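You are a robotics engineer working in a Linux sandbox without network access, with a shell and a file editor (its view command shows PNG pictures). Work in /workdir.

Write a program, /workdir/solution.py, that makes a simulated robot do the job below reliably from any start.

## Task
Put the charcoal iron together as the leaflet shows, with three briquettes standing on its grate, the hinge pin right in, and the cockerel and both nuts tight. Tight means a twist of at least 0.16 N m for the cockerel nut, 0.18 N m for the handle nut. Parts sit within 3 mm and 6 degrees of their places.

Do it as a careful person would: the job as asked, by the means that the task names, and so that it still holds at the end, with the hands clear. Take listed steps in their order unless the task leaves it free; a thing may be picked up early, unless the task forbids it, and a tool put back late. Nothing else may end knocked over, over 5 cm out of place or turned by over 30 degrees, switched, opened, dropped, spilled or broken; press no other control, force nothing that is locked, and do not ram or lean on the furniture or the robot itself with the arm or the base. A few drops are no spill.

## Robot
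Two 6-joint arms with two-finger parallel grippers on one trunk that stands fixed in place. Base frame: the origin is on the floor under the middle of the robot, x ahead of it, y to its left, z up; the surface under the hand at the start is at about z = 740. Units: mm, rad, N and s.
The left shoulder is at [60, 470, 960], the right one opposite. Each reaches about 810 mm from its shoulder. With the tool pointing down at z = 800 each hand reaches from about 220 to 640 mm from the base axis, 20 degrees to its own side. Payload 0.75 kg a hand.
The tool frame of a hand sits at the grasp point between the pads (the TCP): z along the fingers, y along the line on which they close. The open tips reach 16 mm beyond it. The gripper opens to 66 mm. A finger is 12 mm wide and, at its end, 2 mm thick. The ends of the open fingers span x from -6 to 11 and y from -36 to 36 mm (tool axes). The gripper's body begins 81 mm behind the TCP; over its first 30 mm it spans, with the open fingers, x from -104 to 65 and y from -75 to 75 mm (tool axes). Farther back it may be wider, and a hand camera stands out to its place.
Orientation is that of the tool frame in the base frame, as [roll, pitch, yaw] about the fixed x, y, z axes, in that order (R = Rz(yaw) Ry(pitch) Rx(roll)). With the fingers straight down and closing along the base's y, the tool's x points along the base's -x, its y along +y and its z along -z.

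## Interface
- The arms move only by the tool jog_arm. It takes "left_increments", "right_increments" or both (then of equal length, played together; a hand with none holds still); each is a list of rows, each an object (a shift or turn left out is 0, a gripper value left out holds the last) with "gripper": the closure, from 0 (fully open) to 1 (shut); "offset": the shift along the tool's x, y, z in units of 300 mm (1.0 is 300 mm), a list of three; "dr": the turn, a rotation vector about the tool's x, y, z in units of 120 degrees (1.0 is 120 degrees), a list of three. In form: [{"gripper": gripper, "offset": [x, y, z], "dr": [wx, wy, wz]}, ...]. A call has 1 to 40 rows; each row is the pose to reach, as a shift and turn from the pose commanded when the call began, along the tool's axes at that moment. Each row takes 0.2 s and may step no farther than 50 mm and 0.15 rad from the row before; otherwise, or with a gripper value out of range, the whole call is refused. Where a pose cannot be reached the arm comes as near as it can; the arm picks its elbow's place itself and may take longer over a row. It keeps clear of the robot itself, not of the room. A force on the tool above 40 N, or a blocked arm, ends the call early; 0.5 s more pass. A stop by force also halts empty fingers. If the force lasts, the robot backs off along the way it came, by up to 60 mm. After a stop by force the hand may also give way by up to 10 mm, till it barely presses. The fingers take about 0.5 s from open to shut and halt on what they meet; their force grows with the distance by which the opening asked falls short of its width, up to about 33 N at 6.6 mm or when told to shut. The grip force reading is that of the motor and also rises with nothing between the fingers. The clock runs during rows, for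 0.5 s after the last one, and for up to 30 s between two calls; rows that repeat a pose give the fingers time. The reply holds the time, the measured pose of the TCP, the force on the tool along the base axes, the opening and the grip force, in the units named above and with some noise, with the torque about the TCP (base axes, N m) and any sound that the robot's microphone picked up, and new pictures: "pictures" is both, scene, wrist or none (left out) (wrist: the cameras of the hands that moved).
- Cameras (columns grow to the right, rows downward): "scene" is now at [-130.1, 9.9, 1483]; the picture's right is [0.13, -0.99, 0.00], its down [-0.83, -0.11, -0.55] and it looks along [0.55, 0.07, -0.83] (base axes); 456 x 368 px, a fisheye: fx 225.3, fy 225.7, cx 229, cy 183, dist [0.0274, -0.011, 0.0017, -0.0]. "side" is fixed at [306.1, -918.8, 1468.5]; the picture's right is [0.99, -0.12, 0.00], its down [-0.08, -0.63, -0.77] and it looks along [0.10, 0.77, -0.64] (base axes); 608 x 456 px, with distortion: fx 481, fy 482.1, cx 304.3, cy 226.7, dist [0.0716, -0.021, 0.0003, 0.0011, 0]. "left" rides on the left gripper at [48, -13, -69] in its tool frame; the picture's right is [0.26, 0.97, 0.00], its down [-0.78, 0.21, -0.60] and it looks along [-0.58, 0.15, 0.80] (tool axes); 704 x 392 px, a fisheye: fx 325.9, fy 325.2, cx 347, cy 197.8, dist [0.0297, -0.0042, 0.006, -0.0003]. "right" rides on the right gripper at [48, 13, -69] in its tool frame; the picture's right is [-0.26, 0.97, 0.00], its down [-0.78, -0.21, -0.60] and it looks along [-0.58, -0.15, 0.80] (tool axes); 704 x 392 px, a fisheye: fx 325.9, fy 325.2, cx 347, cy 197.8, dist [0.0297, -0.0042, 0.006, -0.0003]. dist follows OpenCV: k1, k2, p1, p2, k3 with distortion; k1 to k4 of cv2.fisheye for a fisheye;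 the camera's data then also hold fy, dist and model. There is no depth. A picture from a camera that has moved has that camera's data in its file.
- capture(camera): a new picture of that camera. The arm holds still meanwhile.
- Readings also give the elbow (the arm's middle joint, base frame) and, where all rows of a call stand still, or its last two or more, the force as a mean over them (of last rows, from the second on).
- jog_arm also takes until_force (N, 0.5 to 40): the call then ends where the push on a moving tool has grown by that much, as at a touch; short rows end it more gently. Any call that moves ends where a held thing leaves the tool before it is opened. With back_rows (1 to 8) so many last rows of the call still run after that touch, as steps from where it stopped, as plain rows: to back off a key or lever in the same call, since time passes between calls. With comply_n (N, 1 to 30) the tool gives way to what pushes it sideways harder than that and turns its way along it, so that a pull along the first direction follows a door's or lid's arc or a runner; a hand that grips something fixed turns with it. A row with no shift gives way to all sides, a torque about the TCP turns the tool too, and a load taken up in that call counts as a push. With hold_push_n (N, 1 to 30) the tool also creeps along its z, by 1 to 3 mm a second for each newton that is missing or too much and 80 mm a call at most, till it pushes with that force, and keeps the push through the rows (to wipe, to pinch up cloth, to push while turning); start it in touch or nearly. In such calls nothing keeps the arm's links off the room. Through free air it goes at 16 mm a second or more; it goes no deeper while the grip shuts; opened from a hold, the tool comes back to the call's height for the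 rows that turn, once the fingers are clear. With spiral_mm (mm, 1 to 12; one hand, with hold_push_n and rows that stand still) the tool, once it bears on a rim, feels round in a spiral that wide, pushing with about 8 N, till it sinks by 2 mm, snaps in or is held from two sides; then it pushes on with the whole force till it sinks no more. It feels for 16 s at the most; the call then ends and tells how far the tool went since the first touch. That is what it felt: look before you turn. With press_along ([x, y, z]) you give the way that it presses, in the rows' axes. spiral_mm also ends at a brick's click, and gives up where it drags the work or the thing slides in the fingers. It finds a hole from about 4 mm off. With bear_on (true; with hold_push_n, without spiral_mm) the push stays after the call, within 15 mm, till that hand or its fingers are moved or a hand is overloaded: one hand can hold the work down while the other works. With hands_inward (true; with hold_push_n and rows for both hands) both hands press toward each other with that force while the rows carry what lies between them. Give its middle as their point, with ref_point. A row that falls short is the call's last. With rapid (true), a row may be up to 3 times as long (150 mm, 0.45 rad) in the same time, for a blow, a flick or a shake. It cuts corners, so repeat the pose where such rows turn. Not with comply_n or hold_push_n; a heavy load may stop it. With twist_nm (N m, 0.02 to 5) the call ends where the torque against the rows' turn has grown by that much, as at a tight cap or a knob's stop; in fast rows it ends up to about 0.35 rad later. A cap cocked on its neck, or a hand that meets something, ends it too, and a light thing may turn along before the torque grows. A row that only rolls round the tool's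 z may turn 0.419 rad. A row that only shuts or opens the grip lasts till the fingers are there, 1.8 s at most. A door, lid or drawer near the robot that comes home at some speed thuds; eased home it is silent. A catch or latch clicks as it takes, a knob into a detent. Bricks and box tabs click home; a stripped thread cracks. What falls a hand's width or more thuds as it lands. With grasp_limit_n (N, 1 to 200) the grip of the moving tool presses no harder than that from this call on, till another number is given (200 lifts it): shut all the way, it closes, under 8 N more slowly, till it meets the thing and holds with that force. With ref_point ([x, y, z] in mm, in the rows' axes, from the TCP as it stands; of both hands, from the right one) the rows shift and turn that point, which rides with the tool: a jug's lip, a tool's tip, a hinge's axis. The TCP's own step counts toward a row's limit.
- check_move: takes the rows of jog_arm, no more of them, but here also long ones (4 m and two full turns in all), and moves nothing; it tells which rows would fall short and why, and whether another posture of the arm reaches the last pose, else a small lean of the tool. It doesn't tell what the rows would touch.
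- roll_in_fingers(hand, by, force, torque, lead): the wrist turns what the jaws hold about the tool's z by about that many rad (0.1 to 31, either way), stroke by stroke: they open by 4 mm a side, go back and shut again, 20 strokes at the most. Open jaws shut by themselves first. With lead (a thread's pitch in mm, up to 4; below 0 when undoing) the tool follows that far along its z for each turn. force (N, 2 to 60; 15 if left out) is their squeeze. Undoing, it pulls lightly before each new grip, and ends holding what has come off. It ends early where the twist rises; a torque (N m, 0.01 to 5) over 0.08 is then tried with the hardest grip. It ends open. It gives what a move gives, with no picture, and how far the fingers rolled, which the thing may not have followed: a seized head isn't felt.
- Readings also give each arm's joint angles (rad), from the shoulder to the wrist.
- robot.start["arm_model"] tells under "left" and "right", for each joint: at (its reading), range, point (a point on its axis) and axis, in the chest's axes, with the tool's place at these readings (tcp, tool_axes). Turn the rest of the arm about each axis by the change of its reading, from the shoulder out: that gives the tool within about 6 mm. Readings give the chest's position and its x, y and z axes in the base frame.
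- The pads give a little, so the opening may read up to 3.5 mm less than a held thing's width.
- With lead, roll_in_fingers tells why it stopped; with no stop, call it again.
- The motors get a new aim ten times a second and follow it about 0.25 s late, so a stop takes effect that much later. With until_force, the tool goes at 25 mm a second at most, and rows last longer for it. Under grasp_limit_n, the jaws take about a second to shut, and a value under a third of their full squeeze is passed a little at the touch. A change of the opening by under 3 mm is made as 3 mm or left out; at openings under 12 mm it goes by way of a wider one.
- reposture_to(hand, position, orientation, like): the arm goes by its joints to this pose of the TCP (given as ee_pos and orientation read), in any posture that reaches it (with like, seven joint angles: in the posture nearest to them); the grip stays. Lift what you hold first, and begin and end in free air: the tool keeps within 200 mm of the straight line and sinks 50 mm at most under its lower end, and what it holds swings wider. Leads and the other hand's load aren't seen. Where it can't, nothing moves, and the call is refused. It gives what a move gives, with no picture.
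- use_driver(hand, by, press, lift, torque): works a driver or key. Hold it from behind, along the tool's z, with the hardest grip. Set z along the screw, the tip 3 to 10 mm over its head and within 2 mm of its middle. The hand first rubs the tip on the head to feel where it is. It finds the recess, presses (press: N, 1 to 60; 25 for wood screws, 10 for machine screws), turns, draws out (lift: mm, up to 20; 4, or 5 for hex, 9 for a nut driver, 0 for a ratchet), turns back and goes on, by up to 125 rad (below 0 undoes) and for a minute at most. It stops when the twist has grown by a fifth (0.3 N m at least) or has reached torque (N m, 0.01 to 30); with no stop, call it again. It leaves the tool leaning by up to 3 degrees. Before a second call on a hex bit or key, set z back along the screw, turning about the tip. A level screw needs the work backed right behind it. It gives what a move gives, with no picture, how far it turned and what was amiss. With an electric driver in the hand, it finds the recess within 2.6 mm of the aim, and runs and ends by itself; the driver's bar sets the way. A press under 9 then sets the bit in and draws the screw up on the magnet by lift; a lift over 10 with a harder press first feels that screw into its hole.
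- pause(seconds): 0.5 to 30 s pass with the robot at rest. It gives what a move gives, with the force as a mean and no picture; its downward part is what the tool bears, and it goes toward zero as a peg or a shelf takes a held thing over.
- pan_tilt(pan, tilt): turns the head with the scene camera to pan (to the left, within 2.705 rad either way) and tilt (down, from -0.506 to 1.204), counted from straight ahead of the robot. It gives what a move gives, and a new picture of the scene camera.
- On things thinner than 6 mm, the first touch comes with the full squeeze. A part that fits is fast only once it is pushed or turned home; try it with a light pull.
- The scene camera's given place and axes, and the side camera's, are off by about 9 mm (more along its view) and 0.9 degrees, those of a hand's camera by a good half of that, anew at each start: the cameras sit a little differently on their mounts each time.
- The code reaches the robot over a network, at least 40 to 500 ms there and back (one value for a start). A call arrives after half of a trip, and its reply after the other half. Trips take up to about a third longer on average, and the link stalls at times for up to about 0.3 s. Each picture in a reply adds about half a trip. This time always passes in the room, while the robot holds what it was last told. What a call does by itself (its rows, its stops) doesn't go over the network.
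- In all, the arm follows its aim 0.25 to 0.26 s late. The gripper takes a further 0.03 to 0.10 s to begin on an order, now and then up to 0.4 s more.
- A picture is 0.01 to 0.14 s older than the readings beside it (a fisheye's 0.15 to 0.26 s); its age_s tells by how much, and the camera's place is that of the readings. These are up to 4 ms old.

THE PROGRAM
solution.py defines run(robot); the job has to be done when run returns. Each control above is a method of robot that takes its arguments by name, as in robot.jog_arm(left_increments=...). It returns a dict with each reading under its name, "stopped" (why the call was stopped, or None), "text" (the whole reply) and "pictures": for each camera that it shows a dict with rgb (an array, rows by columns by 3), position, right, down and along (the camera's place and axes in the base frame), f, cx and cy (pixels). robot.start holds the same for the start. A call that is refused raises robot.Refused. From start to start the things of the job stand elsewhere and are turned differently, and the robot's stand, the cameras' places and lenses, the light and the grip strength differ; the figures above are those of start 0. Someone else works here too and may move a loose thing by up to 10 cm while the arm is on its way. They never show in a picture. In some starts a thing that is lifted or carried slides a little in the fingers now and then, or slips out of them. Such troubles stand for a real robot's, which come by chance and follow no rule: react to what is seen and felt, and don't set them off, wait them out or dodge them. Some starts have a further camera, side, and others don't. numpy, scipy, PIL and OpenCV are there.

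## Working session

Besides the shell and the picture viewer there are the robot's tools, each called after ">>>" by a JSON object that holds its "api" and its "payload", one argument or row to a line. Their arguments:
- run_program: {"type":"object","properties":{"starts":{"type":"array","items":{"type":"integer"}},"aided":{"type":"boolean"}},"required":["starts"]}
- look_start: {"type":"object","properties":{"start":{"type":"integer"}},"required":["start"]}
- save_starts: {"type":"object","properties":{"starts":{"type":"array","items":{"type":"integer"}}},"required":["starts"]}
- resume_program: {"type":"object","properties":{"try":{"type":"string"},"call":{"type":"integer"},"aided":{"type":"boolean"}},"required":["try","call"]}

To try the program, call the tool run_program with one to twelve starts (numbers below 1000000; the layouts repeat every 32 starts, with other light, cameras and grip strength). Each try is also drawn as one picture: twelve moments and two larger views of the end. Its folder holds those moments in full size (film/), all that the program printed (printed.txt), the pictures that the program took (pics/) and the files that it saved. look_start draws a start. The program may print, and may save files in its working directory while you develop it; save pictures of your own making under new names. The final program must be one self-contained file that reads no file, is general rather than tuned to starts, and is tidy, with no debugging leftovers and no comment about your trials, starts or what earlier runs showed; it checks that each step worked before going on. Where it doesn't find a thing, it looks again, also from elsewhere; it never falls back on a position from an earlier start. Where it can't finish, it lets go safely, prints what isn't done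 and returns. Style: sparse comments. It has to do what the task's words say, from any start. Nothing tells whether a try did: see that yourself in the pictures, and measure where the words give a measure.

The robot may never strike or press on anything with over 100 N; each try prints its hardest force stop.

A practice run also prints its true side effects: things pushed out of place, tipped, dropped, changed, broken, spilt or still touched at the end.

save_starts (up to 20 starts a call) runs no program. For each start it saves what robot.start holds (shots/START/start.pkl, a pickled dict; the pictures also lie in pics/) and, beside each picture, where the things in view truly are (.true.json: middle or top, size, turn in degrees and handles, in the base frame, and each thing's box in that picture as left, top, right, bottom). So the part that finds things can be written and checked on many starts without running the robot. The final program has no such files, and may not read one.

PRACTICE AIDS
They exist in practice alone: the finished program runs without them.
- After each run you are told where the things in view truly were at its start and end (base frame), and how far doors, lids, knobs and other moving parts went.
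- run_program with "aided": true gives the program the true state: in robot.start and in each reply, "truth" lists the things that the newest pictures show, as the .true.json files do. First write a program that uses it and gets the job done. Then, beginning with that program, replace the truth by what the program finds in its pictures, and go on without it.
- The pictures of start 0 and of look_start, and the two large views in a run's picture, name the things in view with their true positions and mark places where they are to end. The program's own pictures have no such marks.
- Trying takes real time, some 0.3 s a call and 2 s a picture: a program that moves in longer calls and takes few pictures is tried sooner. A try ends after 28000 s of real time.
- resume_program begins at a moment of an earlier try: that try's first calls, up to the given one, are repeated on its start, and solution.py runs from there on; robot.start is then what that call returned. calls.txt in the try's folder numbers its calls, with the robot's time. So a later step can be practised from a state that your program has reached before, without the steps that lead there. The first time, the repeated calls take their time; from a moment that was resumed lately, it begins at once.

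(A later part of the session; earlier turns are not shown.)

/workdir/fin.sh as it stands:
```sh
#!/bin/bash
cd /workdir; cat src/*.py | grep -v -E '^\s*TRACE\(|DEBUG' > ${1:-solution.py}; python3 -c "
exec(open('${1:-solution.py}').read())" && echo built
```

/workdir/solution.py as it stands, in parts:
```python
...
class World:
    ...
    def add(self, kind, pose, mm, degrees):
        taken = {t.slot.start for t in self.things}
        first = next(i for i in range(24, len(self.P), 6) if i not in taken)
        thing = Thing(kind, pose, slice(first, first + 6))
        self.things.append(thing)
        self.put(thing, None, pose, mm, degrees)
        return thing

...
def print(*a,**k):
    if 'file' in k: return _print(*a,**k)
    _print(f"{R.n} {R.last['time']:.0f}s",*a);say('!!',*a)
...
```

>>> {"api": "run_program", "payload": {
  "starts": [321,324,327,329,330,333]
}}

```text
start 321: the program ran to its end; ended at 2096 s after 825 calls; force stops 0; side effects: ci nut1 is still touched; picture: runs/044_start321/film.png
truly, at the start (base frame, mm): charcoal iron body middle [499.0, 74.0, 787.0], turned 87.0 degrees; air shutter middle [546.0, -100.0, 746.0], turned -170.0 degrees; fire grate middle [478.0, 315.0, 768.0], turned -79.0 degrees; charcoal briquette middle [708.0, 392.0, 762.0], turned 78.0 degrees; charcoal briquette middle [611.0, 335.0, 762.0], turned -27.0 degrees; charcoal briquette middle [629.0, 267.0, 762.0], turned -24.0 degrees; iron lid middle [337.0, 234.0, 792.0], turned -89.0 degrees; hinge pin middle [445.0, -376.0, 756.0], turned -88.0 degrees; heat shield middle [563.0, -293.0, 759.0], turned -101.0 degrees; wooden handle middle [337.0, -48.0, 752.0], turned -140.0 degrees; short sleeve middle [488.0, -102.0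, 750.0], turned 144.0 degrees; long sleeve middle [281.0, -149.0, 759.0], turned 130.0 degrees; short sleeve middle [287.0, -404.0, 750.0], turned 143.0 degrees; long sleeve middle [379.0, -246.0, 767.0], turned -101.0 degrees; cockerel nut middle [289.0, -256.0, 749.0], turned 35.0 degrees; handle nut middle [407.0, -484.0, 747.0], turned 113.0 degrees
truly, at the end (base frame, mm): charcoal iron body middle [336.0, -31.0, 787.0], turned 92.0 degrees; air shutter middle [340.0, -137.0, 779.0], turned 92.0 degrees; fire grate middle [337.0, -44.0, 780.0], turned 92.0 degrees; charcoal briquette middle [338.0, -94.0, 783.0], turned -89.0 degrees; charcoal briquette middle [337.0, -48.0, 783.0], turned 32.0 degrees; charcoal briquette middle [335.0, 1.0, 783.0], turned -148.0 degrees; iron lid middle [337.0, -30.0, 870.0], turned 92.0 degrees; hinge pin middle [347.0, -142.0, 825.0], turned 92.0 degrees; heat shield middle [337.0, -44.0, 842.0], turned -88.0 degrees; wooden handle middle [338.0, -44.0, 893.0], turned 92.0 degrees; short sleeve middle [339.0, -99.0, 831.0], turned -65.0 degrees; long sleeve middle [335.0, 11.0, 862.0], turned -74.0 degrees; short sleeve middle [335.0, 11.0, 831.0], turned 57.0 degrees; long sleeve middle [339.0, -100.0, 862.0], turned -89.0 degrees; cockerel nut middle [333.0, 60.0, 848.0], turned 68.0 degrees; handle nut middle [340.0, -99.0, 912.0], turned -76.0 degrees
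137 422s Trying again: the grate seems to have moved
138 424s Trying again: the grate is not where it was
OUT OF WALL TIME
fitted 15 calls 825 t 2095.4 cpu 243

start 324: the program ran to its end; ended at 2044 s after 757 calls; force stops 0; side effects: ci nut0 is still touched; picture: runs/044_start324/film.png
truly, at the start (base frame, mm): charcoal iron body middle [534.0, -17.0, 787.0], turned -96.0 degrees; air shutter middle [644.0, -148.0, 746.0], turned 7.0 degrees; fire grate middle [491.0, 240.0, 768.0], turned -79.0 degrees; charcoal briquette middle [696.0, 431.0, 762.0], turned -39.0 degrees; charcoal briquette middle [680.0, 247.0, 762.0], turned -165.0 degrees; charcoal briquette middle [602.0, 148.0, 762.0], turned 131.0 degrees; iron lid middle [318.0, 256.0, 792.0], turned -87.0 degrees; hinge pin middle [431.0, -370.0, 756.0], turned -90.0 degrees; heat shield middle [557.0, -322.0, 759.0], turned -86.0 degrees; wooden handle middle [370.0, 49.0, 752.0], turned -153.0 degrees; short sleeve middle [430.0, -40.0, 750.0], turned 123.0 degrees; long sleeve middle [403.0, -413.0, 767.0], turned -160.0 degrees; short sleeve middle [454.0, -448.0, 750.0], turned 7.0 degrees; long sleeve middle [353.0, -500.0, 759.0], turned 29.0 degrees; cockerel nut middle [350.0, -242.0, 757.0], turned -70.0 degrees; handle nut middle [447.0, -504.0, 747.0], turned -77.0 degrees
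truly, at the end (base frame, mm): charcoal iron body middle [333.0, -50.0, 787.0], turned 95.0 degrees; air shutter middle [343.0, -156.0, 779.0], turned 95.0 degrees; fire grate middle [336.0, -64.0, 780.0], turned 95.0 degrees; charcoal briquette middle [340.0, -114.0, 783.0], turned -145.0 degrees; charcoal briquette middle [336.0, -66.0, 783.0], turned 155.0 degrees; iron lid middle [333.0, -50.0, 870.0], turned 95.0 degrees; hinge pin middle [349.0, -161.0, 825.0], turned 95.0 degrees; heat shield middle [333.0, -63.0, 842.0], turned -85.0 degrees; wooden handle middle [335.0, -65.0, 893.0], turned -85.0 degrees; short sleeve middle [339.0, -120.0, 831.0], turned 37.0 degrees; long sleeve middle [339.0, -119.0, 862.0], turned -121.0 degrees; short sleeve middle [329.0, -10.0, 831.0], turned 86.0 degrees; long sleeve middle [330.0, -9.0, 862.0], turned -47.0 degrees; cockerel nut middle [324.0, 39.0, 848.0], turned -176.0 degrees; handle nut middle [329.0, -9.0, 914.0], turned -161.0 degrees; handle nut middle [339.0, -119.0, 912.0], turned 122.0 degrees
OUT OF WALL TIME
fitted 15 calls 757 t 2044.3 cpu 216

start 327: the program ran to its end; ended at 1735 s after 759 calls; force stops 0; side effects: none; picture: runs/044_start327/film.png
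truly, at the start (base frame, mm): charcoal iron body middle [482.0, 10.0, 787.0], turned 83.0 degrees; air shutter middle [648.0, -487.0, 746.0], turned 175.0 degrees; fire grate middle [432.0, 318.0, 768.0], turned -96.0 degrees; charcoal briquette middle [679.0, 353.0, 762.0], turned 157.0 degrees; charcoal briquette middle [540.0, 177.0, 762.0], turned -125.0 degrees; charcoal briquette middle [559.0, 295.0, 762.0], turned 96.0 degrees; iron lid middle [298.0, 313.0, 792.0], turned 87.0 degrees; hinge pin middle [431.0, -370.0, 756.0], turned -90.0 degrees; heat shield middle [589.0, -263.0, 759.0], turned -103.0 degrees; wooden handle middle [328.0, 75.0, 752.0], turned -105.0 degrees; short sleeve middle [270.0, -261.0, 750.0], turned -134.0 degrees; long sleeve middle [501.0, -306.0, 759.0], turned 168.0 degrees; short sleeve middle [268.0, -25.0, 750.0], turned 163.0 degrees; long sleeve middle [265.0, -149.0, 759.0], turned 111.0 degrees; cockerel nut middle [283.0, -424.0, 749.0], turned 7.0 degrees; handle nut middle [467.0, -462.0, 747.0], turned -74.0 degrees
truly, at the end (base frame, mm): charcoal iron body middle [348.0, -44.0, 787.0], turned 86.0 degrees; air shutter middle [342.0, -150.0, 779.0], turned 86.0 degrees; fire grate middle [347.0, -58.0, 780.0], turned 87.0 degrees; charcoal briquette middle [345.0, -107.0, 783.0], turned 146.0 degrees; charcoal briquette middle [351.0, -14.0, 783.0], turned -34.0 degrees; charcoal briquette middle [347.0, -59.0, 783.0], turned 26.0 degrees; iron lid middle [348.0, -44.0, 870.0], turned 86.0 degrees; hinge pin middle [347.0, -156.0, 825.0], turned 87.0 degrees; heat shield middle [347.0, -57.0, 842.0], turned -94.0 degrees; wooden handle middle [347.0, -59.0, 893.0], turned 87.0 degrees; short sleeve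 middle [351.0, -3.0, 831.0], turned 37.0 degrees; long sleeve middle [350.0, -2.0, 862.0], turned 168.0 degrees; short sleeve middle [343.0, -113.0, 831.0], turned -129.0 degrees; long sleeve middle [344.0, -113.0, 862.0], turned 170.0 degrees; cockerel nut middle [354.0, 46.0, 848.0], turned 38.0 degrees; handle nut middle [350.0, -3.0, 912.0], turned 95.0 degrees
FINISHED
fitted 16 calls 759 t 1734.6 cpu 190

start 329: the program ran to its end; ended at 2048 s after 872 calls; force stops 0; side effects: ci nut1 is still touched; picture: runs/044_start329/film.png
truly, at the start (base frame, mm): charcoal iron body middle [566.0, 26.0, 787.0], turned -89.0 degrees; air shutter middle [593.0, -155.0, 746.0], turned 103.0 degrees; fire grate middle [455.0, 353.0, 768.0], turned 77.0 degrees; charcoal briquette middle [637.0, 401.0, 762.0], turned 79.0 degrees; charcoal briquette middle [489.0, 201.0, 762.0], turned 81.0 degrees; charcoal briquette middle [684.0, 269.0, 762.0], turned -155.0 degrees; iron lid middle [303.0, 261.0, 792.0], turned -93.0 degrees; hinge pin middle [448.0, -352.0, 756.0], turned -83.0 degrees; heat shield middle [560.0, -290.0, 759.0], turned -90.0 degrees; wooden handle middle [376.0, -2.0, 752.0], turned 156.0 degrees; short sleeve middle [541.0, -397.0, 750.0], turned 24.0 degrees; long sleeve middle [335.0, -116.0, 759.0], turned 116.0 degrees; short sleeve middle [341.0, -70.0, 750.0], turned -5.0 degrees; long sleeve middle [430.0, -125.0, 759.0], turned 61.0 degrees; cockerel nut middle [366.0, -534.0, 749.0], turned -88.0 degrees; handle nut middle [296.0, -475.0, 747.0], turned 0.0 degrees
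truly, at the end (base frame, mm): charcoal iron body middle [371.0, -38.0, 787.0], turned -16.0 degrees; air shutter middle [268.0, -10.0, 779.0], turned -16.0 degrees; fire grate middle [359.0, -35.0, 780.0], turned -15.0 degrees; charcoal briquette middle [309.0, -20.0, 783.0], turned 165.0 degrees; charcoal briquette middle [404.0, -47.0, 783.0], turned -76.0 degrees; charcoal briquette middle [356.0, -35.0, 783.0], turned -75.0 degrees; iron lid middle [371.0, -39.0, 870.0], turned -16.0 degrees; hinge pin middle [261.0, -13.0, 825.0], turned -16.0 degrees; heat shield middle [358.0, -35.0, 842.0], turned 165.0 degrees; wooden handle middle [358.0, -36.0, 893.0], turned 164.0 degrees; short sleeve middle [410.0, -50.0, 831.0], turned -154.0 degrees; long sleeve middle [304.0, -20.0, 862.0], turned 134.0 degrees; long sleeve middle [410.0, -49.0, 862.0], turned 65.0 degrees; cockerel nut middle [457.0, -62.0, 848.0], turned 167.0 degrees; handle nut middle [304.0, -20.0, 912.0], turned 176.0 degrees; handle nut middle [410.0, -49.0, 916.0], turned -139.0 degrees
91 311s Trying again: no way was found to bring the shutter to its seat
134 415s Trying again: the fingers did not get round the shutter
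140 426s Trying again: the fingers did not get round the shutter
146 437s Trying again: the fingers did not get round the shutter
152 448s Trying again: the fingers did not get round the shutter
158 460s Trying again: the fingers did not get round the shutter
164 471s Trying again: the fingers did not get round the shutter
172 492s Trying again: the fingers did not get round the shutter
179 512s Trying again: the fingers did not get round the shutter
OUT OF WALL TIME
fitted 15 calls 872 t 2047.8 cpu 227

start 330: the program ran to its end; ended at 2059 s after 869 calls; force stops 0; side effects: ci nut0 is still touched; picture: runs/044_start330/film.png
truly, at the start (base frame, mm): charcoal iron body middle [529.0, -73.0, 787.0], turned 89.0 degrees; air shutter middle [312.0, -11.0, 746.0], turned 10.0 degrees; fire grate middle [480.0, 264.0, 768.0], turned -94.0 degrees; charcoal briquette middle [577.0, 386.0, 762.0], turned -33.0 degrees; charcoal briquette middle [535.0, 106.0, 762.0], turned -161.0 degrees; charcoal briquette middle [629.0, 133.0, 762.0], turned -108.0 degrees; iron lid middle [351.0, 258.0, 792.0], turned -92.0 degrees; hinge pin middle [393.0, -459.0, 756.0], turned -98.0 degrees; heat shield middle [518.0, -349.0, 759.0], turned -99.0 degrees; wooden handle middle [379.0, -149.0, 752.0], turned -94.0 degrees; short sleeve middle [447.0, -345.0, 758.0], turned 22.0 degrees; long sleeve middle [309.0, -147.0, 759.0], turned 135.0 degrees; short sleeve middle [386.0, -318.0, 758.0], turned 52.0 degrees; long sleeve middle [642.0, -118.0, 759.0], turned -160.0 degrees; cockerel nut middle [285.0, -292.0, 752.0], turned 40.0 degrees; handle nut middle [587.0, -494.0, 747.0], turned -79.0 degrees
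truly, at the end (base frame, mm): charcoal iron body middle [360.0, -87.0, 787.0], turned 77.0 degrees; air shutter middle [337.0, -191.0, 779.0], turned 77.0 degrees; fire grate middle [358.0, -101.0, 780.0], turned 77.0 degrees; charcoal briquette middle [345.0, -149.0, 783.0], turned -163.0 degrees; charcoal briquette middle [369.0, -57.0, 783.0], turned 77.0 degrees; charcoal briquette middle [357.0, -104.0, 783.0], turned -103.0 degrees; iron lid middle [361.0, -87.0, 870.0], turned 77.0 degrees; hinge pin middle [341.0, -197.0, 825.0], turned 77.0 degrees; heat shield middle [357.0, -102.0, 842.0], turned 77.0 degrees; wooden handle middle [358.0, -101.0, 893.0], turned -103.0 degrees; short sleeve middle [370.0, -47.0, 831.0], turned 49.0 degrees; long sleeve middle [345.0, -154.0, 862.0], turned 104.0 degrees; short sleeve middle [345.0, -155.0, 831.0], turned 67.0 degrees; long sleeve middle [370.0, -47.0, 862.0], turned -141.0 degrees; cockerel nut middle [380.0, 0.0, 848.0], turned -16.0 degrees; handle nut middle [370.0, -47.0, 914.0], turned 99.0 degrees
63 208s Trying again: the shutter seems to have moved
65 226s Trying again: the shutter is not where it was
450 1156s Trying again: the fingers did not get round the cockerel
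837 1985s Trying again: the nut was not gripped well
OUT OF WALL TIME
fitted 15 calls 869 t 2059.2 cpu 265

start 333: the program ran to its end; ended at 1269 s after 412 calls; force stops 0; side effects: none; picture: runs/044_start333/film.png
truly, at the start (base frame, mm): charcoal iron body middle [549.0, -13.0, 787.0], turned -178.0 degrees; air shutter middle [627.0, -118.0, 746.0], turned -26.0 degrees; fire grate middle [537.0, 319.0, 768.0], turned -90.0 degrees; charcoal briquette middle [743.0, 441.0, 762.0], turned -11.0 degrees; charcoal briquette middle [647.0, 417.0, 762.0], turned -158.0 degrees; charcoal briquette middle [637.0, 95.0, 762.0], turned -142.0 degrees; iron lid middle [378.0, 344.0, 792.0], turned -80.0 degrees; hinge pin middle [462.0, -288.0, 756.0], turned -92.0 degrees; heat shield middle [629.0, -255.0, 759.0], turned -109.0 degrees; wooden handle middle [406.0, 132.0, 752.0], turned -12.0 degrees; short sleeve middle [301.0, -6.0, 750.0], turned 81.0 degrees; long sleeve middle [348.0, -295.0, 767.0], turned 151.0 degrees; short sleeve middle [465.0, -410.0, 750.0], turned -21.0 degrees; long sleeve middle [495.0, -330.0, 767.0], turned 89.0 degrees; cockerel nut middle [403.0, -497.0, 749.0], turned -137.0 degrees; handle nut middle [635.0, -384.0, 747.0], turned -63.0 degrees
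truly, at the end (base frame, mm): charcoal iron body middle [373.0, 147.0, 787.0], turned 91.0 degrees; air shutter middle [375.0, 41.0, 779.0], turned 91.0 degrees; fire grate middle [374.0, 133.0, 780.0], turned 91.0 degrees; charcoal briquette middle [375.0, 84.0, 783.0], turned -29.0 degrees; charcoal briquette middle [375.0, 131.0, 783.0], turned -149.0 degrees; charcoal briquette middle [374.0, 179.0, 783.0], turned 151.0 degrees; iron lid middle [666.0, 392.0, 792.0], turned -94.0 degrees; hinge pin middle [462.0, -288.0, 756.0], turned -92.0 degrees; heat shield middle [629.0, -255.0, 759.0], turned -109.0 degrees; wooden handle middle [486.0, 511.0, 752.0], turned -30.0 degrees; short sleeve middle [301.0, -6.0, 750.0], turned 81.0 degrees; long sleeve middle [348.0, -295.0, 767.0], turned 151.0 degrees; short sleeve middle [465.0, -410.0, 750.0], turned -21.0 degrees; long sleeve middle [495.0, -330.0, 767.0], turned 89.0 degrees; cockerel nut middle [403.0, -497.0, 749.0], turned -137.0 degrees; handle nut middle [635.0, -384.0, 747.0], turned -63.0 degrees
293 790s Trying again: the left arm was halted: stopped in row 22 (left hand): the held thing left the tool; the commanded pose is now the measured one
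301 833s Trying again: no way was found to bring the lid to its seat
302 835s Trying again: no way was found to bring the lid to its seat
316 888s Trying again: no way was found to bring the lid to its seat
317 890s Trying again: no way was found to bring the lid to its seat
328 930s Trying again: no way was found to bring the lid to its seat
329 932s Trying again: no way was found to bring the lid to its seat
345 1000s Trying again: no way was found to bring the lid to its seat
346 1002s Trying again: no way was found to bring the lid to its seat
357 1042s Trying again: no way was found to bring the lid to its seat
358 1044s Trying again: no way was found to bring the lid to its seat
409 1254s Trying again: the lid was not found
GAVE UP
fitted 5 calls 412 t 1268.6 cpu 210
```

```bash
cd /workdir && ./fin.sh; echo "--- leftovers:"; grep -n -E "TRACE|DEBUG|pickle|WALL_END" solution.py; echo "--- file access:"; grep -n -E "open\(|imwrite|np\.save|np\.load|truth" solution.py; echo "--- diff vs final15:"; diff -q solution.py v/final15.py; python3 -c "import solution; print('import ok', callable(solution.run))"; wc -l solution.py
```

```text
built
--- leftovers:
--- file access:
--- diff vs final15:
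import ok True
2790 solution.py
```

```bash
cd /workdir && (timeout 30 python3 -m pyflakes solution.py 2>&1 | head -20); echo "--- undefined globals:"; timeout 30 python3 - <<'E'
import dis, builtins, types, solution
src=open('solution.py').read()
co=compile(src,'solution.py','exec')
bad=set()
def walk(c):
    for i in dis.get_instructions(c):
        if i.opname=='LOAD_GLOBAL' and not hasattr(solution,i.argval) and not hasattr(builtins,i.argval):
            bad.add((c.co_name,i.argval))
    for k in c.co_consts:
        if isinstance(k,types.CodeType): walk(k)
walk(co)
print(sorted(bad))
E
echo "--- comments on trials:"; grep -n -i -E "#.*(start [0-9]|trial|earlier run|batch|debug|todo)" solution.py
```

```text
python3.13: No module named pyflakes
--- undefined globals:
[]
--- comments on trials:
```

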